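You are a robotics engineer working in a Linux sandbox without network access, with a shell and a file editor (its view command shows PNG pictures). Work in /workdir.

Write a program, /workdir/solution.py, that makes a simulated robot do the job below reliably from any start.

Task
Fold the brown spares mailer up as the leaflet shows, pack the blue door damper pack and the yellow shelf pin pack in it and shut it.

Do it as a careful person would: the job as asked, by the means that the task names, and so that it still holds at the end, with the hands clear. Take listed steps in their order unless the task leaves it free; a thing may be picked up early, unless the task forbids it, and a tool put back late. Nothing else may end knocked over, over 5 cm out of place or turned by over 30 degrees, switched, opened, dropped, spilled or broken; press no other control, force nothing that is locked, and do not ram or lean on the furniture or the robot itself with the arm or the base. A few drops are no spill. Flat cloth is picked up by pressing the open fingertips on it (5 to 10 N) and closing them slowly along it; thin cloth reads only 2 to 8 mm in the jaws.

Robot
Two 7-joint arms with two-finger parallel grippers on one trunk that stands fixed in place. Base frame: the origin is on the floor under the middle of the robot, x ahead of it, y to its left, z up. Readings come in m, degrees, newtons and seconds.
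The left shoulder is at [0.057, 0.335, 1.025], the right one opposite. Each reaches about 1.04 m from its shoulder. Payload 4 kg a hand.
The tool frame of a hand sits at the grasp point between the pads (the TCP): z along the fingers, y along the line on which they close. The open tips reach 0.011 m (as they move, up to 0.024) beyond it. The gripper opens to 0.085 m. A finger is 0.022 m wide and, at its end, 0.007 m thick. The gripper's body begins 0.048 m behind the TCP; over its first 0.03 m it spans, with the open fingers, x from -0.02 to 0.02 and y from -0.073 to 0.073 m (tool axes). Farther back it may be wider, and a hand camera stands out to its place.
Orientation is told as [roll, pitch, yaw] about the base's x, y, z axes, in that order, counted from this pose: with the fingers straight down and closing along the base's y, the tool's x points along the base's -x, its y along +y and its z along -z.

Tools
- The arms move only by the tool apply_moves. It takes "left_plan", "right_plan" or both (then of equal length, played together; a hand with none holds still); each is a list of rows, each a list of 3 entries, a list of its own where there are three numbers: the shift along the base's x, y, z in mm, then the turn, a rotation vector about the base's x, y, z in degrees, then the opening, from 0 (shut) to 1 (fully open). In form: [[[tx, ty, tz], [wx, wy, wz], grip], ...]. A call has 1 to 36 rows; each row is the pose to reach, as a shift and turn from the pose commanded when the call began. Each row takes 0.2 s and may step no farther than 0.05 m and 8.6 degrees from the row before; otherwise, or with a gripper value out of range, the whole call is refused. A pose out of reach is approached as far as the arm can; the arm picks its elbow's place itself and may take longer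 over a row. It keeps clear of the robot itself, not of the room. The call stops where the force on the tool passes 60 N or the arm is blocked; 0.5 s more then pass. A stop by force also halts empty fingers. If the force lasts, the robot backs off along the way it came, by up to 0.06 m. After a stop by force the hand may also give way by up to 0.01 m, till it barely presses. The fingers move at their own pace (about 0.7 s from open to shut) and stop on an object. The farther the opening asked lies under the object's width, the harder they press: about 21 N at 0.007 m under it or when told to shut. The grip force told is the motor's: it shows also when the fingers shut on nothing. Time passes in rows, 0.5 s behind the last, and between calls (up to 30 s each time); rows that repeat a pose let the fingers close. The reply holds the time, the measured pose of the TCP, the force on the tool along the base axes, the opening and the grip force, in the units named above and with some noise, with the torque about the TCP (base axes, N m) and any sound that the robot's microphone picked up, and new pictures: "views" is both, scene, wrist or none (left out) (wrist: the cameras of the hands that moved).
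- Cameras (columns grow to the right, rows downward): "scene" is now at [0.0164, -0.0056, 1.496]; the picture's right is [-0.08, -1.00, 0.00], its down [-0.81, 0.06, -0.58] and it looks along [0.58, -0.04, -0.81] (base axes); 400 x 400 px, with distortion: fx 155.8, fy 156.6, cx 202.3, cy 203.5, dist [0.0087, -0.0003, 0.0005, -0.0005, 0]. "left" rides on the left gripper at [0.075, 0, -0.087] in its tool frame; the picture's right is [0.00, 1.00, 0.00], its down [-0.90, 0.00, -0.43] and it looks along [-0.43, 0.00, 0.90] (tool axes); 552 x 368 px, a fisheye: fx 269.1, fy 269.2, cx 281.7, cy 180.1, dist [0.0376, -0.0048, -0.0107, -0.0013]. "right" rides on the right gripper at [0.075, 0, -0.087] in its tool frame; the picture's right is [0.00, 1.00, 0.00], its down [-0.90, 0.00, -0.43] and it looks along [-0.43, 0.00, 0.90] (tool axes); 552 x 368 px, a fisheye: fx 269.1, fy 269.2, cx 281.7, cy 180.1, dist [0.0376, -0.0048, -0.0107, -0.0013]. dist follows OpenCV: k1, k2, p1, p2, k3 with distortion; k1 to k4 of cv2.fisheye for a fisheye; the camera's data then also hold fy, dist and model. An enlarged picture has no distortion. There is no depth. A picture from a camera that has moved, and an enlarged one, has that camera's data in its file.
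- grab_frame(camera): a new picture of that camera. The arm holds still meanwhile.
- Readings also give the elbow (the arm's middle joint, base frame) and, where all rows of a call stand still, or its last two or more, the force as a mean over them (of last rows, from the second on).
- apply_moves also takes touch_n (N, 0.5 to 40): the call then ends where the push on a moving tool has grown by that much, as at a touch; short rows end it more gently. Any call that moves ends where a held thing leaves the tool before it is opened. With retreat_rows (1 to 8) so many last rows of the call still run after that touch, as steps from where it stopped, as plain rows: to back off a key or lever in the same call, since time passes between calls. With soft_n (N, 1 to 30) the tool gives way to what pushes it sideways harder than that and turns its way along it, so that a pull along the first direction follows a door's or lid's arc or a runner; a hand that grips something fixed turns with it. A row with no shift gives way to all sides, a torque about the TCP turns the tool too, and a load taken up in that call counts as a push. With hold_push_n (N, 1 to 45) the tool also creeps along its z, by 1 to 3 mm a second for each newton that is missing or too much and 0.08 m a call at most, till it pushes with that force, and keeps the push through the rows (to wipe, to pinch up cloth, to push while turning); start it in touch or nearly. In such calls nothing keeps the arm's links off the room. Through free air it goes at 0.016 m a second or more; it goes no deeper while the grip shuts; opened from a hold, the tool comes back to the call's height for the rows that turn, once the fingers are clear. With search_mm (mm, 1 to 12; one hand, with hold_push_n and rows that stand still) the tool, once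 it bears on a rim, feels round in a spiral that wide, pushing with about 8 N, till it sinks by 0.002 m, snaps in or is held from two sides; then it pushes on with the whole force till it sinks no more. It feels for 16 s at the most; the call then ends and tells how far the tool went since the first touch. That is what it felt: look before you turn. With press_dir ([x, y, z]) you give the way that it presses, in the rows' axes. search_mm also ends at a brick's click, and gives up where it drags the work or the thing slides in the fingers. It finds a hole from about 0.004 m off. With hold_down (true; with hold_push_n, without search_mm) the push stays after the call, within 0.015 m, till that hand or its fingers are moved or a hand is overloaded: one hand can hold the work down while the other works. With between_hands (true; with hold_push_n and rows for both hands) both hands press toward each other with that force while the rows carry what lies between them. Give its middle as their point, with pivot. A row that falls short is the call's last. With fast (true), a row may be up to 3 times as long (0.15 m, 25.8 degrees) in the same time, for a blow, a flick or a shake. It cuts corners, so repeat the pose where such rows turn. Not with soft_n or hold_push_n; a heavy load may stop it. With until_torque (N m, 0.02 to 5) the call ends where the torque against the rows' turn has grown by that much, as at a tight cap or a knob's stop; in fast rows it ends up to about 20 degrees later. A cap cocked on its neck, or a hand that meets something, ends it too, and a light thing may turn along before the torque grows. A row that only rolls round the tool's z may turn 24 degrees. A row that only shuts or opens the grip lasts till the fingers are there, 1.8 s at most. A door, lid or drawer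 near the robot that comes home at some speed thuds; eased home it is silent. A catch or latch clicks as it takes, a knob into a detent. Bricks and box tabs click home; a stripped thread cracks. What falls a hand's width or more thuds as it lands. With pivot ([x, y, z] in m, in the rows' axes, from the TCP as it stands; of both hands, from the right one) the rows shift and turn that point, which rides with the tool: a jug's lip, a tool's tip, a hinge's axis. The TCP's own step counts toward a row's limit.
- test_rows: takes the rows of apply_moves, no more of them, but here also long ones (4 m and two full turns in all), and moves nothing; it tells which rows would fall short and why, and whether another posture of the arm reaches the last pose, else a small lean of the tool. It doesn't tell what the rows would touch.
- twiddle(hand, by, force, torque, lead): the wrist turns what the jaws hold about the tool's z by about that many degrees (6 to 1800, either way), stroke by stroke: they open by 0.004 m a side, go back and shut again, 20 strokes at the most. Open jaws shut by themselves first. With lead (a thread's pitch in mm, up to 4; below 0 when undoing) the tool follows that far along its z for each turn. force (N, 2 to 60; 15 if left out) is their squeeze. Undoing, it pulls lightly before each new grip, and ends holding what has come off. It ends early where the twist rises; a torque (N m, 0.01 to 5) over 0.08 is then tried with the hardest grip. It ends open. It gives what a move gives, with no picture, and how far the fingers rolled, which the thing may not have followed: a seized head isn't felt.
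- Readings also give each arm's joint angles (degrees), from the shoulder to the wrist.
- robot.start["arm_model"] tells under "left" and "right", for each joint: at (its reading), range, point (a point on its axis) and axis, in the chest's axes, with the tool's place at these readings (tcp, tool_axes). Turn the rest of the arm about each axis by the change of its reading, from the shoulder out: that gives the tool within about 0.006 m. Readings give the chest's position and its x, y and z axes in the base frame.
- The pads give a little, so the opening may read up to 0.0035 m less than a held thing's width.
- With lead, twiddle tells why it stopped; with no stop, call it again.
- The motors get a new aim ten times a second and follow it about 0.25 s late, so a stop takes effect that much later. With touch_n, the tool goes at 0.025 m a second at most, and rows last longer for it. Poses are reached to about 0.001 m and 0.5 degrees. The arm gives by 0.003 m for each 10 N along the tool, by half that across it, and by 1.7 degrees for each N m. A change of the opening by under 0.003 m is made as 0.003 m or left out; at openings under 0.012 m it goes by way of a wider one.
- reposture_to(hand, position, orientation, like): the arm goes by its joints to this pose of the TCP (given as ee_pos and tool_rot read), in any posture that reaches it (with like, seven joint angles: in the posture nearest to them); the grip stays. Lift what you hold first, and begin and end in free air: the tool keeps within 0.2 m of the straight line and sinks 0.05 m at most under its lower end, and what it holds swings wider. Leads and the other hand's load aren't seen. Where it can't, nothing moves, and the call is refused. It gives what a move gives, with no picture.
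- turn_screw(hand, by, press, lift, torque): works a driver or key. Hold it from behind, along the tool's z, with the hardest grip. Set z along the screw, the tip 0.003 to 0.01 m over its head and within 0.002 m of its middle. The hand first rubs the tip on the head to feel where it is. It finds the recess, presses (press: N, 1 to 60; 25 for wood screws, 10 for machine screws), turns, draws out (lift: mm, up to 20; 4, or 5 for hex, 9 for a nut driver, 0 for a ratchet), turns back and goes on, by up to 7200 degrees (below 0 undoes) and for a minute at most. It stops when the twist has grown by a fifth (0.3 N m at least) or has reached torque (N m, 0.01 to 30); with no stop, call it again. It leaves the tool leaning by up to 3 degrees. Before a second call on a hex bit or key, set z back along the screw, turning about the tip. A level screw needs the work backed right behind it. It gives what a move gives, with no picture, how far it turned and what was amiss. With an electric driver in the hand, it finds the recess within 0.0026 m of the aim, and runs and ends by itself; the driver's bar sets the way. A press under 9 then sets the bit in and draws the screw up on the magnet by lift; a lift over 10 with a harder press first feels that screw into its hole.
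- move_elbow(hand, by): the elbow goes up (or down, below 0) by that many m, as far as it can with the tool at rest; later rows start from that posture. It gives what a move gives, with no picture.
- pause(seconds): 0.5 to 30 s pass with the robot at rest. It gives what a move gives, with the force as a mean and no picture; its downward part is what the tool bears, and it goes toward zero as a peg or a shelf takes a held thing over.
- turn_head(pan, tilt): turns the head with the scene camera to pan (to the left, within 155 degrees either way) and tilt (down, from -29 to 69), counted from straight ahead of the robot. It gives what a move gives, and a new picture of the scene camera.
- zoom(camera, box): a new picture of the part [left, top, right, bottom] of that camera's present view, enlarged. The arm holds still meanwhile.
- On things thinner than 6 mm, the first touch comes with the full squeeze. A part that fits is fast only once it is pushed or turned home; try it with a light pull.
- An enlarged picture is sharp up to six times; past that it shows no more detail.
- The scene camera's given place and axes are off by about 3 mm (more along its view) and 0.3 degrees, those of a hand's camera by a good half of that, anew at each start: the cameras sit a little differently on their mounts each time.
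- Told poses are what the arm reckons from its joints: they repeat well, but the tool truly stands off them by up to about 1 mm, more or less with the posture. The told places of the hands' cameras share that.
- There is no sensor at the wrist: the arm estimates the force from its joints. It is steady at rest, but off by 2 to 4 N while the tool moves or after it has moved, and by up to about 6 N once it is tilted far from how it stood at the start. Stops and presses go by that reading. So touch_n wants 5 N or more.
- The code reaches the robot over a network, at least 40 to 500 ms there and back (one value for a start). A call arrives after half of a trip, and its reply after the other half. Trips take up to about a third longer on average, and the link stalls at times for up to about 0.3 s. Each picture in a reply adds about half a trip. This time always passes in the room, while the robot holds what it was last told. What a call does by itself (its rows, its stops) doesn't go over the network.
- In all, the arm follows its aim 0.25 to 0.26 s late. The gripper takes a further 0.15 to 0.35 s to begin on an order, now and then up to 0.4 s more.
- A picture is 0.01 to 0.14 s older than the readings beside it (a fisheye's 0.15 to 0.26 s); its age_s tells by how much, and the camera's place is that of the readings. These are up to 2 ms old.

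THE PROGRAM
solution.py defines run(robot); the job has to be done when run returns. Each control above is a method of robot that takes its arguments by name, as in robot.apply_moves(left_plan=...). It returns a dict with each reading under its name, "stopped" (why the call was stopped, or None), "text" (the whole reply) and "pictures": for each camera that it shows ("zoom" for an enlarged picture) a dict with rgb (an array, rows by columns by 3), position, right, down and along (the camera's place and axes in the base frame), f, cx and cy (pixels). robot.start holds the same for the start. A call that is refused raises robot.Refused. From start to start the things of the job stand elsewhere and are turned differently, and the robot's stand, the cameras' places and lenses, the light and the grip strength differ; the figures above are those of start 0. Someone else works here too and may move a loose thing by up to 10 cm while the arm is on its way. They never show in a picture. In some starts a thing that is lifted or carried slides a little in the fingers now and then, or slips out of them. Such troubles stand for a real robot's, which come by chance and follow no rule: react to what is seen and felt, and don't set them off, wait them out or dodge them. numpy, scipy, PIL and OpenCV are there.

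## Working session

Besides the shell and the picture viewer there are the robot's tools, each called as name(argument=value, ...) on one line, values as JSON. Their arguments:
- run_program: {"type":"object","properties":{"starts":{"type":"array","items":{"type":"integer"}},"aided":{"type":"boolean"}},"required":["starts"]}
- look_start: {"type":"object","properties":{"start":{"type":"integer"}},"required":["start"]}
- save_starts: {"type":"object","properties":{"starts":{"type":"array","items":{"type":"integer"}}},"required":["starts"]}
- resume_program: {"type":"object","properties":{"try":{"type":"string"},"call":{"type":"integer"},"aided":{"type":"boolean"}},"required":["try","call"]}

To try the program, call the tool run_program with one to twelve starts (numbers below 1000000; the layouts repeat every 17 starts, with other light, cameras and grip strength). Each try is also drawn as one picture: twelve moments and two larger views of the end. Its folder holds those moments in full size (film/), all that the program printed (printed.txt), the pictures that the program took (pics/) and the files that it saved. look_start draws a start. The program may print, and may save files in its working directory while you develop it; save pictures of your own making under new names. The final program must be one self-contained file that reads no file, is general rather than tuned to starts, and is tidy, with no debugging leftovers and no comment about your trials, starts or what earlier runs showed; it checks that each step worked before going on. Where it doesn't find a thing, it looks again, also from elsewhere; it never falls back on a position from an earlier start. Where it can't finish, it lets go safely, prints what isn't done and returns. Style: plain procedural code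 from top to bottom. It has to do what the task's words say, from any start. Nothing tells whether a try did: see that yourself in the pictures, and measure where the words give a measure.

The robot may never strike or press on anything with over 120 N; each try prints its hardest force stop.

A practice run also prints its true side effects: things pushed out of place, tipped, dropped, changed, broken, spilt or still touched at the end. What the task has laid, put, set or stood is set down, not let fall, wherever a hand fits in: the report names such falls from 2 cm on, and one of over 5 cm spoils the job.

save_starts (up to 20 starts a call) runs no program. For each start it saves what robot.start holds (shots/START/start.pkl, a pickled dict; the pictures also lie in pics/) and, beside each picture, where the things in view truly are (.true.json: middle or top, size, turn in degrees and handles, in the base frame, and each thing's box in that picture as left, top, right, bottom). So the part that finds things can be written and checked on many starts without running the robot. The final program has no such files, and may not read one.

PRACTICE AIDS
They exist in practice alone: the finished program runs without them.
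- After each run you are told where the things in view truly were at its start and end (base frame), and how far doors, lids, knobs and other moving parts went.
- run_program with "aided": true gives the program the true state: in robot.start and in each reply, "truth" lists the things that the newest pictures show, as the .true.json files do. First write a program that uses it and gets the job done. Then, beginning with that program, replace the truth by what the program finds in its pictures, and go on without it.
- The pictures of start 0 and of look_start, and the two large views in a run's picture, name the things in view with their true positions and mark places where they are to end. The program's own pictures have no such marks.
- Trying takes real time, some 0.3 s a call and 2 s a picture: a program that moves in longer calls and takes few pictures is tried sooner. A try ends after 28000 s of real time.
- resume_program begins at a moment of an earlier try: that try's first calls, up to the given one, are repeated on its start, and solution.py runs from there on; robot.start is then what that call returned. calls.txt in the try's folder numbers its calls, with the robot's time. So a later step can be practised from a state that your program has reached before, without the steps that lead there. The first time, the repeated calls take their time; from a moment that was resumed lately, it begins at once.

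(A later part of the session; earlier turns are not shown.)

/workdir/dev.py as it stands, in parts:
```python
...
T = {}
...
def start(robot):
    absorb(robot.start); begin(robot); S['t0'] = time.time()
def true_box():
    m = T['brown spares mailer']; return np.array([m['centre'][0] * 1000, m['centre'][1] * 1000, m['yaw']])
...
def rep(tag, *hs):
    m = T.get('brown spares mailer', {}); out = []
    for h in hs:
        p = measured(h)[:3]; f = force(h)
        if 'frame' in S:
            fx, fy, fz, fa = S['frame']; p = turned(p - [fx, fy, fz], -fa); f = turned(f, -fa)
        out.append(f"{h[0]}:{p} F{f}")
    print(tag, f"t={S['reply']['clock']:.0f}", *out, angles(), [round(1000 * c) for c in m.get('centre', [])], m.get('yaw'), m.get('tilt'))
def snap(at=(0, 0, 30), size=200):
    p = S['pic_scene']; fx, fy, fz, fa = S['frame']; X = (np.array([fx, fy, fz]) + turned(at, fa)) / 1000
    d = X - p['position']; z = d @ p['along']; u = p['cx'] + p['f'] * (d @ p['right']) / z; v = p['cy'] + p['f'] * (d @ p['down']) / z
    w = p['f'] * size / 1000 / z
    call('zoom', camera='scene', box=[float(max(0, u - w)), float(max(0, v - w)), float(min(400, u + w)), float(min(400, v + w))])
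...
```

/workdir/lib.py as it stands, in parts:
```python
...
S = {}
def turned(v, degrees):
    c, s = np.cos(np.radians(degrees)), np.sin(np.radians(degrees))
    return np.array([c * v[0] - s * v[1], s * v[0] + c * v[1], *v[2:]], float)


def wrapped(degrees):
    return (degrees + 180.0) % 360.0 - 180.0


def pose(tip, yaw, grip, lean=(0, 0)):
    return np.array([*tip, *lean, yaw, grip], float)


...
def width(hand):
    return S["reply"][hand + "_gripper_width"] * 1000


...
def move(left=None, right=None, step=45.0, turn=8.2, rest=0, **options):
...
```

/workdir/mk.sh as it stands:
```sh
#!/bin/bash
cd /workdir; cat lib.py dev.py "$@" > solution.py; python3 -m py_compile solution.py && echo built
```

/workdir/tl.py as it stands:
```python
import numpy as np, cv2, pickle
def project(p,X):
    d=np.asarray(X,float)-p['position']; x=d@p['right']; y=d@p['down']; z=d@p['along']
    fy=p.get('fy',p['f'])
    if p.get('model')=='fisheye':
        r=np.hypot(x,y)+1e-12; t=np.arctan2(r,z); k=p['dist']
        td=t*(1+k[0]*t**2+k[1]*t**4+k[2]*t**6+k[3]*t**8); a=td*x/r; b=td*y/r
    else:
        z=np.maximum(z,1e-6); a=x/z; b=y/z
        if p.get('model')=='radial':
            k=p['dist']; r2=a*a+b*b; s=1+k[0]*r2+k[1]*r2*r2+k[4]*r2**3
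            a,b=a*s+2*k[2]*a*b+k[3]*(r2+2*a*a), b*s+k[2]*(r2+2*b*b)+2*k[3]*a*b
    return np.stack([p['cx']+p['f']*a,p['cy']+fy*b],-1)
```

run_program(starts=[0,5,6], aided=true)

```text
start 0: the program ran to its end; ended at 34 s after 15 calls; force stops 0; side effects: none; picture: runs/014_start0/film.png
truly, at the start (base frame, m): brown spares mailer middle [0.6, -0.11, 0.731], turned 71.0 degrees; blue door damper pack middle [0.825, -0.097, 0.738], turned 65.0 degrees; brown spares mailer inside top [0.596, -0.109, 0.733], turned 71.0 degrees; yellow shelf pin pack middle [0.783, 0.115, 0.738], turned -158.0 degrees; brown spares mailer left inner wall middle [0.538, -0.288, 0.731], turned to -0.0 degrees (shut 90.0, open 0.0); brown spares mailer left wall top middle [0.548, -0.257, 0.731], turned to -0.0 degrees (shut 90.0, open 0.0); brown spares mailer left outer wall middle [0.559, -0.226, 0.731], turned to -0.0 degrees (shut 90.0, open 0.0); brown spares mailer left front ear middle [0.642, -0.246, 0.731], turned to -0.0 degrees (shut 90.0, open 0.0); brown spares mailer left back ear middle [0.482, -0.19, 0.731], turned to 0.0 degrees (shut 90.0, open 0.0); brown spares mailer left lid wing middle [0.404, -0.151, 0.731], turned to 0.0 degrees (shut 90.0, open 0.0); brown spares mailer front wall middle [0.681, -0.138, 0.731], turned to 0.0 degrees (shut 90.0, open 0.0); brown spares mailer back wall middle [0.518, -0.082, 0.731], turned to -0.0 degrees (shut 90.0, open 0.0); mailer leaflet middle [0.539, 0.235, 0.987], turned 0.0 degrees; brown spares mailer lid middle [0.439, -0.054, 0.731], turned to -0.0 degrees (shut 90.0, open 0.0)
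truly, at the end (base frame, m): brown spares mailer middle [0.508, -0.126, 0.732], turned 7.0 degrees; blue door damper pack middle [0.825, -0.097, 0.738], turned 65.0 degrees; brown spares mailer inside top [0.507, -0.122, 0.733], turned 7.0 degrees; yellow shelf pin pack middle [0.783, 0.115, 0.738], turned -158.0 degrees; brown spares mailer lid middle [0.486, 0.043, 0.732], turned to 0.0 degrees (shut 90.0, open 0.0); brown spares mailer front wall middle [0.518, -0.211, 0.732], turned to 0.0 degrees (shut 90.0, open 0.0); brown spares mailer tuck flap middle [0.476, 0.123, 0.732], turned to 0.0 degrees (shut 90.0, open 0.0); brown spares mailer left front ear middle [0.404, -0.225, 0.732], turned to 0.0 degrees (shut 90.0, open 0.0); brown spares mailer back wall middle [0.497, -0.041, 0.732], turned to -0.0 degrees (shut 90.0, open 0.0); brown spares mailer right lid wing middle [0.589, 0.057, 0.732], turned to 0.1 degrees (shut 90.0, open 0.0); brown spares mailer left lid wing middle [0.383, 0.031, 0.732], turned to 0.1 degrees (shut 90.0, open 0.0); brown spares mailer left outer wall middle [0.386, -0.142, 0.732], turned to 0.0 degrees (shut 90.0, open 0.0); brown spares mailer right front ear middle [0.632, -0.196, 0.732], turned to 0.0 degrees (shut 90.0, open 0.0); brown spares mailer left wall top middle [0.353, -0.146, 0.732], turned to -0.0 degrees (shut 90.0, open 0.0); brown spares mailer right back ear middle [0.611, -0.028, 0.732], turned to 0.1 degrees (shut 90.0, open 0.0); brown spares mailer left back ear middle [0.383, -0.057, 0.732], turned to 0.1 degrees (shut 90.0, open 0.0)
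truly, parts that move: brown spares mailer left inner wall turns from 90 (shut) to 0 (open) degrees: -0 at the start, -0 to -0 on the way, 0 at the end; brown spares mailer left wall top turns from 90 (shut) to 0 (open) degrees: -0 at the start, -0 to 0.1 on the way, -0 at the end; brown spares mailer left outer wall turns from 90 (shut) to 0 (open) degrees: -0 at the start, -0 to -0 on the way, 0 at the end; brown spares mailer left front ear turns from 90 (shut) to 0 (open) degrees: -0 at the start, -0 to -0 on the way, 0 at the end; brown spares mailer left back ear turns from 90 (shut) to 0 (open) degrees: 0 at the start, 0 to 0.1 on the way, 0.1 at the end; brown spares mailer left lid wing turns from 90 (shut) to 0 (open) degrees: 0 at the start, 0 to 0.1 on the way, 0.1 at the end; brown spares mailer front wall turns from 90 (shut) to 0 (open) degrees: 0 at the start, 0 to 0 on the way, 0 at the end; brown spares mailer back wall turns from 90 (shut) to 0 (open) degrees: -0 at the start, -0 to -0 on the way, -0 at the end
[8.8, 36.3, -49.1, 82.2, 27.7, 74.3, 120.1] [-36.8, 33.4, -71.7, 100.1, 33.7, 71.6, 136.6]
press ((60, 180), (-110, -35)) t=17 l:[448.7   5.3 732.7] F[-1.9  1.  10.2] r:[ 597.6 -225.1  732.6] F[-3.5 -0.8  8.6]  [600, -110, 731] 71.0 0
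moved [ 491.5 -124.8    1. ] t=21 l:[546.6  55.6 732.7] F[-4.8  0.1 10.6] r:[ 386.4 -161.7  732.8] F[ 5.7 -3.3 11.1]  [528, -126, 732] 23.0 0
up t=22  [528, -126, 732] 23.0 0
press ((0, 180), (0, -70)) t=25 l:[457.6  39.4 732.5] F[-3.4  2.8 16.6] r:[ 555.3 -190.4  732.6] F[-3.1 -3.2 15.4]  [528, -126, 732] 23.0 0
moved [ 490. -125.    0.] t=27 l:[486.4  51.  732.3] F[-6.4 -1.8 16.5] r:[ 496.5 -193.6  732.7] F[ 6.5  0.1 13.5]  [515, -126, 732] 13.0 0
up t=28  [515, -126, 732] 13.0 0
press ((0, 180), (0, -70)) t=31 l:[474.4  49.6 732.6] F[-1.2 -0.2  8.6] r:[ 531.1 -194.3  732.5] F[-4.2 -1.6 11.1]  [515, -126, 732] 13.0 0
moved [ 490. -125.    0.] t=33 l:[487.6  52.4 732.8] F[-4.6 -1.7  9.8] r:[ 494.1 -194.1  732.9] F[3.7 0.2 8.5]  [508, -126, 732] 7.0 0
up t=34  [508, -126, 732] 7.0 0
85.52939534187317

start 5: the program ran to its end; ended at 27 s after 13 calls; force stops 0; side effects: none; picture: runs/014_start5/film.png
truly, at the start (base frame, m): brown spares mailer middle [0.511, -0.056, 0.731], turned 135.0 degrees; blue door damper pack middle [0.797, -0.145, 0.738], turned -73.0 degrees; brown spares mailer inside top [0.508, -0.059, 0.733], turned 135.0 degrees; yellow shelf pin pack middle [0.786, -0.005, 0.738], turned 80.0 degrees; mailer leaflet middle [0.55, 0.284, 0.987], turned 0.0 degrees; brown spares mailer left lid wing middle [0.463, -0.251, 0.731], turned to 0.0 degrees (shut 90.0, open 0.0); brown spares mailer left back ear middle [0.532, -0.197, 0.731], turned to 0.0 degrees (shut 90.0, open 0.0); brown spares mailer lid middle [0.39, -0.177, 0.731], turned to -0.0 degrees (shut 90.0, open 0.0); brown spares mailer back wall middle [0.45, -0.117, 0.731], turned to -0.0 degrees (shut 90.0, open 0.0); brown spares mailer left outer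 wall middle [0.598, -0.143, 0.731], turned to -0.0 degrees (shut 90.0, open 0.0); brown spares mailer left wall top middle [0.621, -0.166, 0.731], turned to 0.0 degrees (shut 90.0, open 0.0); brown spares mailer tuck flap middle [0.333, -0.234, 0.731], turned to -0.0 degrees (shut 90.0, open 0.0); brown spares mailer left inner wall middle [0.644, -0.189, 0.731], turned to 0.0 degrees (shut 90.0, open 0.0); brown spares mailer right front ear middle [0.489, 0.085, 0.731], turned to -0.0 degrees (shut 90.0, open 0.0); brown spares mailer right inner wall middle [0.377, 0.077, 0.731], turned to 0.0 degrees (shut 90.0, open 0.0); brown spares mailer right lid wing middle [0.316, -0.104, 0.731], turned to 0.0 degrees (shut 90.0, open 0.0)
truly, at the end (base frame, m): brown spares mailer middle [0.498, -0.074, 0.732], turned 18.0 degrees; blue door damper pack middle [0.797, -0.145, 0.738], turned -73.0 degrees; brown spares mailer inside top [0.497, -0.07, 0.733], turned 18.0 degrees; yellow shelf pin pack middle [0.786, -0.005, 0.738], turned 80.0 degrees; brown spares mailer front wall middle [0.525, -0.155, 0.732], turned to 0.0 degrees (shut 90.0, open 0.0); brown spares mailer lid middle [0.445, 0.088, 0.732], turned to 0.0 degrees (shut 90.0, open 0.0); brown spares mailer right lid wing middle [0.543, 0.121, 0.732], turned to 0.0 degrees (shut 90.0, open 0.0); brown spares mailer left front ear middle [0.416, -0.19, 0.732], turned to 0.0 degrees (shut 90.0, open 0.0); brown spares mailer tuck flap middle [0.42, 0.165, 0.732], turned to 0.1 degrees (shut 90.0, open 0.0); brown spares mailer back wall middle [0.471, 0.008, 0.732], turned to -0.0 degrees (shut 90.0, open 0.0); brown spares mailer right back ear middle [0.581, 0.043, 0.732], turned to 0.1 degrees (shut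 90.0, open 0.0); brown spares mailer left outer wall middle [0.382, -0.112, 0.732], turned to 0.0 degrees (shut 90.0, open 0.0); brown spares mailer left wall top middle [0.35, -0.123, 0.732], turned to 0.2 degrees (shut 90.0, open 0.0); brown spares mailer right front ear middle [0.634, -0.118, 0.732], turned to 0.1 degrees (shut 90.0, open 0.0); brown spares mailer left lid wing middle [0.346, 0.056, 0.732], turned to 0.1 degrees (shut 90.0, open 0.0); brown spares mailer right outer wall middle [0.615, -0.035, 0.732], turned to 0.0 degrees (shut 90.0, open 0.0)
truly, parts that move: brown spares mailer left lid wing turns from 90 (shut) to 0 (open) degrees: 0 at the start, 0 to 0.1 on the way, 0.1 at the end; brown spares mailer left back ear turns from 90 (shut) to 0 (open) degrees: 0 at the start, 0 to 0.1 on the way, 0.1 at the end; brown spares mailer lid turns from 90 (shut) to 0 (open) degrees: -0 at the start, -0 to -0 on the way, 0 at the end; brown spares mailer back wall turns from 90 (shut) to 0 (open) degrees: -0 at the start, -0 to -0 on the way, -0 at the end; brown spares mailer left outer wall turns from 90 (shut) to 0 (open) degrees: -0 at the start, -0 to -0 on the way, 0 at the end; brown spares mailer left wall top turns from 90 (shut) to 0 (open) degrees: 0 at the start, 0 to 0.2 on the way, 0.2 at the end; brown spares mailer tuck flap turns from 90 (shut) to 0 (open) degrees: -0 at the start, -0 to 0.1 on the way, 0.1 at the end; brown spares mailer left inner wall turns from 90 (shut) to 0 (open) degrees: 0 at the start, 0 to 0 on the way, 0 at the end
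[7.9, 29.0, -37.4, 88.4, 18.2, 68.8, 131.6] [-19.8, 25.7, -51.5, 98.2, 21.7, 66.8, 142.2]
press ((125, 0), (-125, 0)) t=7 l:[422.5  32.2 732.7] F[-1.3  2.2  9.7] r:[ 600.1 -144.5  732.6] F[-1.4 -0.7 10.3]  [511, -56, 731] 135.0 0
moved [500.1 -66.4  65. ] t=11 l:[551.4  46.2 732.6] F[-4.7  1.7 10. ] r:[ 451.1 -179.4  732.5] F[3.9 0.1 9.7]  [516, -70, 731] 89.0 0
up t=12  [515, -70, 732] 89.0 0
press ((60, 180), (-110, -35)) t=15 l:[335.5  -7.2 732.2] F[-2.2  4.9 15.2] r:[ 548.  -181.3  732.3] F[-3.2 -1.3 17.7]  [515, -70, 731] 89.0 0
moved [495.3 -74.7  19. ] t=19 l:[490.2 111.5 732.6] F[-8.  -1.8 15.4] r:[ 408.8 -144.   732.5] F[ 9.5 -3.5 17.6]  [499, -71, 731] 37.0 0
up t=20  [498, -71, 732] 36.0 0
press ((0, 180), (0, -70)) t=23 l:[392.6  74.3 732.8] F[-1.5  0.6  8.6] r:[ 539.4 -127.5  732.5] F[-1.9 -0.6 12.4]  [498, -71, 732] 36.0 0
moved [490. -76.   0.] t=25 l:[488.1 101.9 732.6] F[-6.6 -0.8  9.7] r:[ 494.2 -144.3  732.7] F[4.3 3.5 8.9]  [498, -74, 732] 18.0 0
up t=26  [498, -74, 732] 18.0 0
82.73605370521545

start 6: the program ran to its end; ended at 32 s after 13 calls; force stops 0; side effects: none; picture: runs/014_start6/film.png
truly, at the start (base frame, m): brown spares mailer middle [0.524, -0.053, 0.731], turned -95.0 degrees; blue door damper pack middle [0.915, 0.051, 0.738], turned 126.0 degrees; brown spares mailer inside top [0.527, -0.053, 0.733], turned -95.0 degrees; yellow shelf pin pack middle [0.811, 0.151, 0.738], turned -5.0 degrees; brown spares mailer right inner wall middle [0.509, -0.24, 0.731], turned to -0.0 degrees (shut 90.0, open 0.0); mailer leaflet middle [0.65, 0.284, 0.987], turned 0.0 degrees; brown spares mailer right wall top middle [0.511, -0.208, 0.731], turned to -0.0 degrees (shut 90.0, open 0.0); brown spares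 mailer right outer wall middle [0.514, -0.175, 0.731], turned to -0.0 degrees (shut 90.0, open 0.0); brown spares mailer right back ear middle [0.599, -0.174, 0.731], turned to 0.0 degrees (shut 90.0, open 0.0); brown spares mailer right front ear middle [0.43, -0.161, 0.731], turned to -0.0 degrees (shut 90.0, open 0.0); brown spares mailer left front ear middle [0.448, 0.068, 0.731], turned to -0.0 degrees (shut 90.0, open 0.0); brown spares mailer left inner wall middle [0.538, 0.135, 0.731], turned to 0.0 degrees (shut 90.0, open 0.0); brown spares mailer left wall top middle [0.536, 0.103, 0.731], turned to 0.0 degrees (shut 90.0, open 0.0); brown spares mailer right lid wing middle [0.686, -0.17, 0.731], turned to 0.0 degrees (shut 90.0, open 0.0); brown spares mailer left outer wall middle [0.533, 0.07, 0.731], turned to -0.0 degrees (shut 90.0, open 0.0); brown spares mailer back wall middle [0.609, -0.06, 0.731], turned to -0.0 degrees (shut 90.0, open 0.0)
truly, at the end (base frame, m): brown spares mailer middle [0.493, -0.07, 0.732], turned -7.0 degrees; blue door damper pack middle [0.915, 0.051, 0.738], turned 126.0 degrees; brown spares mailer inside top [0.494, -0.066, 0.733], turned -7.0 degrees; yellow shelf pin pack middle [0.811, 0.151, 0.738], turned -5.0 degrees; brown spares mailer front wall middle [0.483, -0.155, 0.732], turned to 0.0 degrees (shut 90.0, open 0.0); brown spares mailer lid middle [0.513, 0.099, 0.731], turned to 0.0 degrees (shut 90.0, open 0.0); brown spares mailer left lid wing middle [0.41, 0.112, 0.732], turned to 0.0 degrees (shut 90.0, open 0.0); brown spares mailer tuck flap middle [0.523, 0.18, 0.732], turned to 0.0 degrees (shut 90.0, open 0.0); brown spares mailer back wall middle [0.503, 0.016, 0.732], turned to -0.0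 degrees (shut 90.0, open 0.0); brown spares mailer right front ear middle [0.597, -0.167, 0.732], turned to 0.0 degrees (shut 90.0, open 0.0); brown spares mailer left front ear middle [0.369, -0.141, 0.732], turned to 0.0 degrees (shut 90.0, open 0.0); brown spares mailer right lid wing middle [0.616, 0.088, 0.732], turned to 0.1 degrees (shut 90.0, open 0.0); brown spares mailer left back ear middle [0.389, 0.028, 0.732], turned to 0.0 degrees (shut 90.0, open 0.0); brown spares mailer right outer wall middle [0.615, -0.084, 0.732], turned to 0.0 degrees (shut 90.0, open 0.0); brown spares mailer left outer wall middle [0.371, -0.055, 0.732], turned to 0.0 degrees (shut 90.0, open 0.0); brown spares mailer right back ear middle [0.617, 0.001, 0.732], turned to 0.1 degrees (shut 90.0, open 0.0)
truly, parts that move: brown spares mailer right inner wall turns from 90 (shut) to 0 (open) degrees: -0 at the start, -0 to -0 on the way, -0 at the end; brown spares mailer right wall top turns from 90 (shut) to 0 (open) degrees: -0 at the start, -0 to 0.1 on the way, 0.1 at the end; brown spares mailer right outer wall turns from 90 (shut) to 0 (open) degrees: -0 at the start, -0 to -0 on the way, 0 at the end; brown spares mailer right back ear turns from 90 (shut) to 0 (open) degrees: 0 at the start, 0 to 0.1 on the way, 0.1 at the end; brown spares mailer right front ear turns from 90 (shut) to 0 (open) degrees: -0 at the start, -0 to -0 on the way, 0 at the end; brown spares mailer left front ear turns from 90 (shut) to 0 (open) degrees: -0 at the start, -0 to -0 on the way, 0 at the end; brown spares mailer left inner wall turns from 90 (shut) to 0 (open) degrees: 0 at the start, 0 to 0 on the way, 0 at the end; brown spares mailer left wall top turns from 90 (shut) to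 0 (open) degrees: 0 at the start, 0 to 0 on the way, 0 at the end
[9.6, 28.5, -34.9, 88.3, 17.2, 68.7, 132.5] [-24.2, 29.0, -60.0, 98.2, 27.0, 68.7, 136.9]
press ((-60, 180), (110, -35)) t=9 l:[709.   -9.6 733.7] F[-0.4  0.6  7.5] r:[ 479.8 -159.2  732.7] F[-3.  -1.4 11.3]  [523, -53, 731] -95.0 0
moved [498.9 -69.9 -25. ] t=14 l:[524.6 116.9 733.5] F[ 5.  -0.5  7.6] r:[ 583.6 -148.6  732.7] F[-5.2 -3.3  8.5]  [526, -48, 732] -51.0 0
up t=15  [526, -48, 732] -50.0 0
press ((-60, 180), (110, -35)) t=19 l:[625.2 113.7 733.5] F[-6.2  2.5 13.3] r:[ 570.4 -154.9  732.7] F[-2.5 -2.3 15.4]  [526, -48, 731] -50.0 0
moved [490. -76.   0.] t=23 l:[437.  103.6 733.3] F[ 5.7  3.5 13.4] r:[ 602.7 -113.8  732.6] F[-2.5 -6.8 12. ]  [500, -57, 731] -15.0 0
up t=24  [499, -57, 732] -15.0 0
press ((0, 180), (0, -70)) t=28 l:[545.5 116.7 733.5] F[-1.9  1.4 10.7] r:[ 480.9 -124.8  732.7] F[-2.4 -1.3 11.5]  [499, -57, 732] -15.0 0
moved [490. -76.   0.] t=30 l:[494.9 103.8 733.5] F[5.9 1.4 7. ] r:[ 489.  -142.4  732.5] F[-4.9  4.4 10.6]  [494, -70, 732] -7.0 0
up t=31  [493, -70, 732] -7.0 0
90.55290579795837
```

```bash
cd /workdir; cat > steps.py <<'E'


def at(tip, yaw, grip, lean=(0, 0)):
    x, y, z, angle = S["frame"]
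    return pose(turned(tip, angle) + [x, y, z], yaw + angle + 90, grip, turned(lean, angle))


def use_frame(box, station):
    S["frame"] = (box[0], box[1], S["table"], wrapped(box[2] - station) - 90)


def by_corner(corner, yaw, grip, lean, across):
    """The pose that puts a corner of the fingertip, so far across the tool's axis in the lean's plane, at a point."""
    a = np.radians(lean)
    return at(np.array(corner, float) - across * np.array([np.cos(a), 0, -np.sin(a)]), yaw, grip, (lean, 0))


def on_arc(hinge, angle, radius, y=0.0):
    a = np.radians(angle)
    return [hinge[0] + radius * np.cos(a) + 1.5 * np.sin(a), y, hinge[1] + radius * np.sin(a) - 1.5 * np.cos(a)]


WALL = (56.4, 1.5)


def slide(box, goal):
    change = wrapped(goal[2] - box[2]); part = min(1, 70 / max(abs(change), 1e-6))
    change *= part; shift = (goal[:2] - box[:2]) * part
    pairs = [((125, 0), (-125, 0)), ((-125, 0), (125, 0)), ((0, 200), (0, -35)), ((0, -35), (0, 200)),
             ((60, 180), (-110, -35)), ((-60, 180), (110, -35)), ((-110, -35), (60, 180)), ((110, -35), (-60, 180))]
    pair = max(pairs, key=lambda q: turned(np.subtract(*q) / np.linalg.norm(np.subtract(*q)), box[2] + change / 2)[1])
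    def spot(i, t, z): return pose([*(box[:2] + shift * t + turned(pair[i], box[2] + change * t)), S["table"] + z], (180, -180)[i], 0, (-20, 0))
    move(left=[spot(0, 0, 60), spot(0, 0, 14)], right=[spot(1, 0, 60), spot(1, 0, 14)])
    move(left=[spot(0, 0, 1)], right=[spot(1, 0, 1)], step=5); rep(f'press {pair}', 'left', 'right')
    ts = np.linspace(0, 1, 5)[1:]
    move(left=[spot(0, t, 1) for t in ts], right=[spot(1, t, 1) for t in ts], step=15); rep(f'moved {box + [*shift, change]}', 'left', 'right')
    move(left=[spot(0, 1, 80)], right=[spot(1, 1, 80)]); rep('up')


def front_wall():
    hold = lambda z, x=-15: by_corner([x, 0, z], 270, 1, -35, -11)
    push = lambda angle, r=48: by_corner(on_arc(WALL, angle, r), -270, 1, 30, -11)
    move(left=[hold(80), hold(12)], right=[by_corner([150, 0, 80], -270, 1, 30, -11), by_corner([135, 0, -18], -270, 1, 30, -11)])
    move(left=[hold(-11)], right=[by_corner([105, 0, -18], -270, 1, 30, -11)], step=6); rep('hold', 'left', 'right')
    move(right=[push(a) for a in range(0, 91, 15)]); rep('90', 'left', 'right')
    move(right=[push(a) for a in range(100, 161, 10)], step=10); rep('160', 'left', 'right')
    move(right=[push(a) for a in (140, 120, 100, 80, 60)] + [by_corner([100, 0, 110], -270, 1, 30, -11)])
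    move(left=[hold(20), hold(110, -60)]); rep('front done')


def carry(box, goal, yaw):
    """Pinch the front wall and slide the mailer to goal."""
    def grasp(b, z, grip, out=0):
        return pose([*(b[:2] + turned([0, -56.4 - out], b[2])), S["table"] + z], yaw + b[2] - box[2], grip)
    move(right=[grasp(box, 110, 0.55, 6), grasp(box, 24, 0.55, 6)])
    move(right=[grasp(box, 24, 0.2, 2), grasp(box, 24, 0)], step=1, rest=2); rep(f'pinched {width("right")}', 'right')
    count = int(abs(goal[2] - box[2]) / 16) + 1
    move(right=[grasp(box + (goal - box) * t / count, 25, 0) for t in range(1, count + 1)], step=25); rep(f'carried {goal} {width("right")}', 'right')
    move(right=[grasp(goal, 24, 0.55, 4)], rest=3)
    move(right=[grasp(goal, 110, 0.55, 6)]); rep('released')


def back_wall():
    hold = lambda z, lean, x=-20: by_corner([x, 0, z], 270, 1, -lean, -11)
    push = lambda angle, r=48: by_corner(on_arc(WALL, angle, r), -270, 1, 30, -11)
    move(right=[by_corner([200, 0, 110], -270, 1, 30, -11), by_corner([310, 0, 60], -270, 1, 30, -11), by_corner([305, 0, -28], -270, 1, 30, -11)])
    move(left=[hold(110, 5, -10), hold(12, 5)])
    move(left=[hold(-5, 5), hold(-9, 38)], right=[by_corner([264, 0, -28], -270, 1, 30, -11)], step=12); rep('hold', 'left', 'right')
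    move(right=[push(a, 207) for a in range(0, 101, 10)]); rep('100', 'left', 'right'); snap((0, 0, 80))
    move(right=[push(98, 150), push(96, 90), push(96, 48), push(110), push(122), push(132)], step=25); rep('132', 'left', 'right'); snap((0, 0, 80))
    move(left=[hold(10, 38, -24), hold(75, 40, -85), hold(90, 40, -170)]); rep('free', 'left', 'right')
    move(right=[push(a) for a in range(140, 161, 10)], step=10); rep('160', 'right'); snap((0, 0, 80))
    move(right=[push(a) for a in (140, 120, 100, 80)] + [by_corner([120, 0, 60], -270, 1, 30, -11), by_corner([190, 0, 260], -270, 1, 0, -11)]); rep('back done'); snap((0, 0, 80))
E
cat > e4.py <<'E'

def run(robot):
    start(robot); S['table'] = 730
    lf = np.array(T['mailer leaflet']['centre']) * 1000; edge = lf[1] - 530; cx = 430
    move(left=[pose([450, edge + 330, 950], 180, 0)], right=[pose([450, edge + 30, 950], -180, 0)])
    slide(true_box(), np.array([cx, edge + 70, 0]))
    use_frame(true_box(), 0)
    front_wall()
    box = true_box()
    move(left=[pose([450, edge + 330, 950], 270, 1)])
    carry(box, np.array([cx, edge + 80, 180]), -180 + box[2])
    use_frame(true_box(), 180)
    back_wall()
    print(time.time() - S['t0'])
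E
./mk.sh steps.py e4.py
```

```text
built
```

run_program(starts=[16], aided=true)

```text
start 16: the program ran to its end; ended at 84 s after 32 calls; force stops 0; side effects: none; picture: runs/015_start16/film.png
truly, at the start (base frame, m): brown spares mailer middle [0.507, -0.06, 0.731], turned 1.0 degrees; blue door damper pack middle [0.81, -0.031, 0.738], turned -29.0 degrees; brown spares mailer inside top [0.507, -0.056, 0.733], turned 1.0 degrees; yellow shelf pin pack middle [0.802, 0.067, 0.738], turned -17.0 degrees; mailer leaflet middle [0.55, 0.333, 0.987], turned 0.0 degrees; brown spares mailer tuck flap middle [0.502, 0.191, 0.731], turned to -0.0 degrees (shut 90.0, open 0.0); brown spares mailer lid middle [0.504, 0.111, 0.731], turned to -0.0 degrees (shut 90.0, open 0.0); brown spares mailer right lid wing middle [0.607, 0.114, 0.731], turned to 0.0 degrees (shut 90.0, open 0.0); brown spares mailer left lid wing middle [0.4, 0.109, 0.731], turned to 0.0 degrees (shut 90.0, open 0.0); brown spares mailer back wall middle [0.505, 0.027, 0.731], turned to -0.0 degrees (shut 90.0, open 0.0); brown spares mailer front wall middle [0.509, -0.145, 0.731], turned to 0.0 degrees (shut 90.0, open 0.0); brown spares mailer right back ear middle [0.62, 0.027, 0.731], turned to 0.0 degrees (shut 90.0, open 0.0); brown spares mailer left back ear middle [0.391, 0.023, 0.731], turned to 0.0 degrees (shut 90.0, open 0.0); brown spares mailer left front ear middle [0.394, -0.147, 0.731], turned to -0.0 degrees (shut 90.0, open 0.0); brown spares mailer right front ear middle [0.624, -0.142, 0.731], turned to -0.0 degrees (shut 90.0, open 0.0); brown spares mailer left outer wall middle [0.384, -0.062, 0.731], turned to -0.0 degrees (shut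 90.0, open 0.0)
truly, at the end (base frame, m): brown spares mailer middle [0.408, -0.113, 0.732], turned -180.0 degrees; blue door damper pack middle [0.81, -0.031, 0.738], turned -29.0 degrees; brown spares mailer inside top [0.408, -0.117, 0.733], turned -180.0 degrees; yellow shelf pin pack middle [0.802, 0.067, 0.738], turned -17.0 degrees; brown spares mailer front wall middle [0.407, -0.047, 0.759], turned to 69.9 degrees (shut 90.0, open 0.0); brown spares mailer right front ear middle [0.293, -0.042, 0.756], turned to -14.0 degrees (shut 90.0, open 0.0); brown spares mailer left front ear middle [0.522, -0.041, 0.756], turned to -14.2 degrees (shut 90.0, open 0.0); brown spares mailer right outer wall middle [0.285, -0.114, 0.732], turned to 0.3 degrees (shut 90.0, open 0.0); brown spares mailer left outer wall middle [0.531, -0.113, 0.732], turned to 0.1 degrees (shut 90.0, open 0.0); brown spares mailer right wall top middle [0.252, -0.114, 0.732], turned to -0.0 degrees (shut 90.0, open 0.0); brown spares mailer left wall top middle [0.563, -0.113, 0.732], turned to -0.1 degrees (shut 90.0, open 0.0); brown spares mailer lid middle [0.408, -0.284, 0.73], turned to -1.1 degrees (shut 90.0, open 0.0); brown spares mailer right inner wall middle [0.219, -0.114, 0.732], turned to -0.0 degrees (shut 90.0, open 0.0); brown spares mailer left inner wall middle [0.596, -0.113, 0.732], turned to -0.0 degrees (shut 90.0, open 0.0); brown spares mailer back wall middle [0.408, -0.2, 0.731], turned to -0.0 degrees (shut 90.0, open 0.0); brown spares mailer right lid wing middle [0.304, -0.285, 0.73], turned to 0.3 degrees (shut 90.0, open 0.0)
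truly, parts that move: brown spares mailer tuck flap turns from 90 (shut) to 0 (open) degrees: -0 at the start, -37.8 to 0.1 on the way, -37.8 at the end; brown spares mailer lid turns from 90 (shut) to 0 (open) degrees: -0 at the start, -1.1 to -0 on the way, -1.1 at the end; brown spares mailer right lid wing turns from 90 (shut) to 0 (open) degrees: 0 at the start, 0 to 0.3 on the way, 0.3 at the end; brown spares mailer left lid wing turns from 90 (shut) to 0 (open) degrees: 0 at the start, 0 to 1.1 on the way, 1.1 at the end; brown spares mailer back wall turns from 90 (shut) to 0 (open) degrees: -0 at the start, -0.5 to 0.3 on the way, -0 at the end; brown spares mailer front wall turns from 90 (shut) to 0 (open) degrees: 0 at the start, 0 to 146.7 on the way, 69.9 at the end; brown spares mailer right back ear turns from 90 (shut) to 0 (open) degrees: 0 at the start, 0 to 0.1 on the way, 0.1 at the end; brown spares mailer left back ear turns from 90 (shut) to 0 (open) degrees: 0 at the start, 0 to 0.8 on the way, 0.8 at the end
press ((0, 200), (0, -35)) t=10 l:[503.6 139.9 736.2] F[-1.8  2.8 12.3] r:[507.9 -94.2 736.2] F[-2.5  1.8  9.8]  [507, -60, 731] 1.0 0
moved [ 430. -127.    0.] t=13 l:[433.3  74.8 736.4] F[ 3.9  3.9 10.9] r:[ 434.2 -157.5  736.5] F[ 3.6  3.3 10.9]  [447, -115, 732] 1.0 0
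up t=14  [446, -116, 732] 1.0 0
hold t=20 l:[-5.9  0.5  8.4] F[-7.5 -3.5 25.8] r:[114.6  -0.4 -23.2] F[-0.8 -0.7  1.1]  [446, -116, 731] 1.0 0
90 t=22 l:[-5.8  0.5  8.3] F[-7.6 -3.5 25.4] r:[68.4 -0.5 44.5] F[ 3.9 -0.3 -2.2] FW=89 [446, -116, 731] 1.0 0
160 t=25 l:[-5.8  0.6  8.4] F[-7.4 -3.  25.2] r:[25.3 -0.3 23.4] F[11.2 -5.2 19.6] FW=147 LFE=-24 RFE=-24 [446, -116, 731] 1.0 0
front done t=29 FW=75 LFE=-14 RFE=-14 [446, -115, 732] 1.0 0
pinched 3.6 t=43 r:[54.9  0.2 23.8] F[-0.9  1.4  3.1] FW=88 LFE=-14 RFE=-14 [446, -113, 732] 1.0 0
carried [ 430. -117.  180.] 2.8 t=50 r:[-55.6 -15.   24.9] F[-1.7 -0.6 -0.6] FW=90 LBE=1 LFE=-14 RFE=-14 [406, -117, 732] -180.0 0
released t=53 FW=75 LBE=1 LFE=-14 RFE=-14 [407, -114, 732] -180.0 0
   >  the left upper arm leant on something, up to 4 N
hold t=68 l:[-7.6  0.4  8.4] F[ 1.1 -2.2 21.5] r:[273.9  -0.5 -33.4] F[ 0.1 -2.1  1.9] FW=72 LBE=1 LFE=-14 LLW=1 lid=-1 RFE=-14 TF=-38 [408, -116, 731] 180.0 0
100 t=72 l:[-7.7  0.4  8.4] F[ 1.  -2.3 20.4] r:[ 31.1  -0.5 200.2] F[-1.3 -0.8  0.1] FW=72 LBE=1 LFE=-14 lid=-1 RFE=-14 [408, -116, 731] 180.0 0
132 t=75 l:[-7.7  0.4  8.4] F[ 1.1 -2.2 20.5] r:[34.7 -0.  32.7] F[-2.2 -1.4  1.2] FW=72 LBE=1 LFE=-14 lid=-1 RFE=-14 [408, -116, 731] 180.0 0
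free t=78 l:[-162.2    0.6   97.5] F[-1.   0.7 -0.4] r:[34.2 -0.3 32.4] F[-2.3 -1.1  1.3] FW=70 LBE=1 LFE=-14 lid=-1 RFE=-14 [408, -113, 732] -180.0 0
160 t=80 r:[20.6 -0.1 13.9] F[-0.5 -1.8  1. ] FW=70 LBE=1 LFE=-14 lid=-1 RFE=-14 [408, -113, 732] -180.0 0
back done t=83 FW=70 LFE=-14 lid=-1 RFE=-14 [408, -113, 732] -180.0 0
210.84878492355347
```

View /workdir/runs/015_start16/film.png

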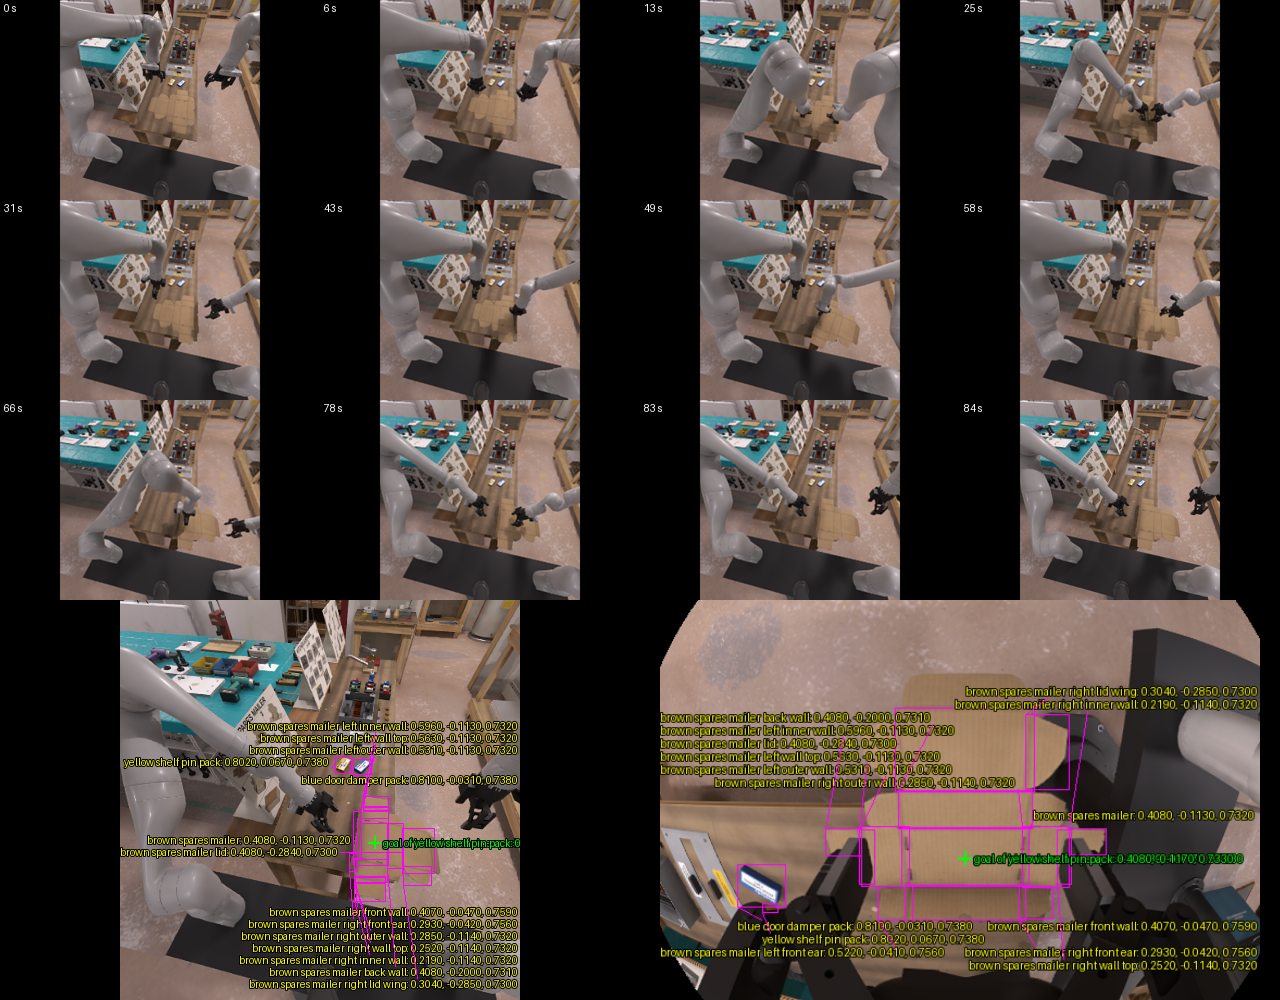

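```bash
cd /workdir; cat runs/015_start16/calls.txt | cut -c1-150
```

```text
1 4.7 s apply_moves
2 6.5 s apply_moves
3 8.8 s apply_moves
4 10.2 s apply_moves
5 12.7 s apply_moves
6 14.1 s apply_moves
7 18.4 s apply_moves
8 20.2 s apply_moves
9 22.5 s apply_moves
10 24.7 s apply_moves
11 27.1 s apply_moves
12 29.0 s apply_moves
13 30.8 s apply_moves
14 34.5 s apply_moves
15 43.0 s apply_moves
16 49.0 s apply_moves
17 50.3 s apply_moves
18 51.9 s apply_moves
19 53.2 s apply_moves
20 58.3 s apply_moves
21 62.8 s apply_moves
22 65.7 s apply_moves
23 68.3 s apply_moves
24 71.5 s apply_moves
25 72.0 s zoom
26 75.3 s apply_moves
27 75.8 s zoom
28 78.0 s apply_moves
29 79.6 s apply_moves
30 79.9 s zoom
31 83.4 s apply_moves
32 83.8 s zoom
```

```bash
cd /workdir; ls runs/015_start16/film runs/015_start16/pics; cat > film.py <<'E'
import sys,glob,os
from PIL import Image, ImageDraw
d=sorted(glob.glob('/workdir/runs/*'))[-1] if sys.argv[1]=='last' else glob.glob(f'/workdir/runs/{sys.argv[1]}*')[0]
fs=sorted(glob.glob(d+'/film/*.png')); fs=[fs[int(i)] for i in sys.argv[2].split(',')]; sz=int(sys.argv[3]); cols=min(len(fs),int(sys.argv[4]))
W=Image.new('RGB',(sz*cols,sz*((len(fs)+cols-1)//cols)))
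for i,f in enumerate(fs):
    im=Image.open(f); k=sz/max(im.size); im=im.resize((int(im.size[0]*k),int(im.size[1]*k)),Image.LANCZOS); ImageDraw.Draw(im).text((3,3),os.path.basename(f)[:-4],fill=(255,255,0)); W.paste(im,((i%cols)*sz,(i//cols)*sz))
W.save('/workdir/pics/s.png')
E
python3 film.py last 2,6,8,-1 640 2
```

```text
runs/015_start16/film:
00_0s.png
01_6s.png
02_13s.png
03_25s.png
04_31s.png
05_43s.png
06_49s.png
07_58s.png
08_66s.png
09_78s.png
10_83s.png
11_84s.png

runs/015_start16/pics:
000_left.json
000_left.png
000_right.json
000_right.png
000_scene.json
000_scene.png
035_zoom.json
035_zoom.png
037_zoom.json
037_zoom.png
041_zoom.json
041_zoom.png
044_zoom.json
044_zoom.png
```

View /workdir/pics/s.png

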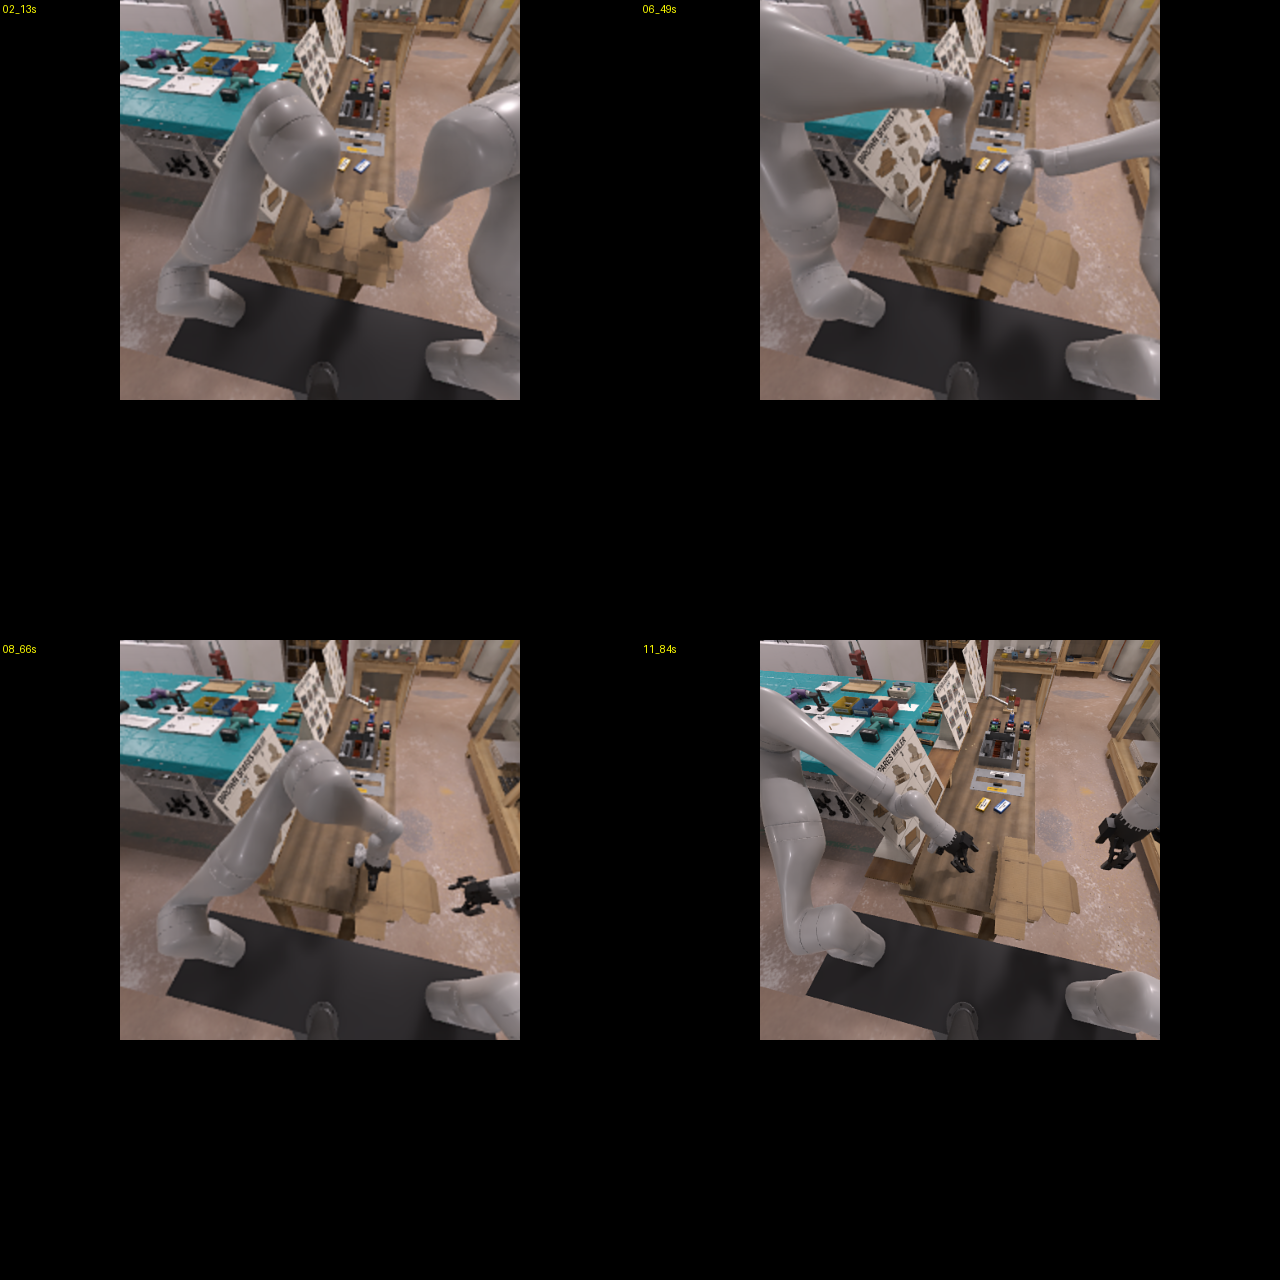

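```bash
cd /workdir; cat > ortho.py <<'E'
import pickle,numpy as np,cv2,sys
from tl import project
ims=[]
for s in (16,0,6,7):
    st=pickle.load(open(f'shots/{s}/start.pkl','rb')); p=st['pictures']['scene']
    xs=np.arange(1.05,-0.05,-0.002); ys=np.arange(0.5,-0.5,-0.002)
    X=np.stack(np.meshgrid(xs,ys,indexing='ij')+[np.full((len(xs),len(ys)),0.73)] if isinstance(np.meshgrid(xs,ys),list) else [*np.meshgrid(xs,ys,indexing='ij'),np.full((len(xs),len(ys)),0.73)],-1)
    uv=project(p,X.reshape(-1,3)).reshape(len(xs),len(ys),2).astype(np.float32)
    im=cv2.remap(p['rgb'],uv[...,0],uv[...,1],cv2.INTER_CUBIC)
    for x in np.arange(0,1.01,0.1):
        r=int(round((1.05-x)/0.002)); im[r,::6]=(0,255,255); cv2.putText(im,f'{x:.1f}',(2,r),0,0.4,(0,255,255))
    for y in np.arange(-0.4,0.41,0.1):
        c=int(round((0.5-y)/0.002)); im[::6,c]=(0,255,255); cv2.putText(im,f'{y:.1f}',(c,12),0,0.35,(0,255,255))
    ims.append(im)
cv2.imwrite('pics/s.png',np.vstack([np.hstack(ims[:2]),np.hstack(ims[2:])])[...,::-1])
E
python3 ortho.py
```

```text
(no output)
```

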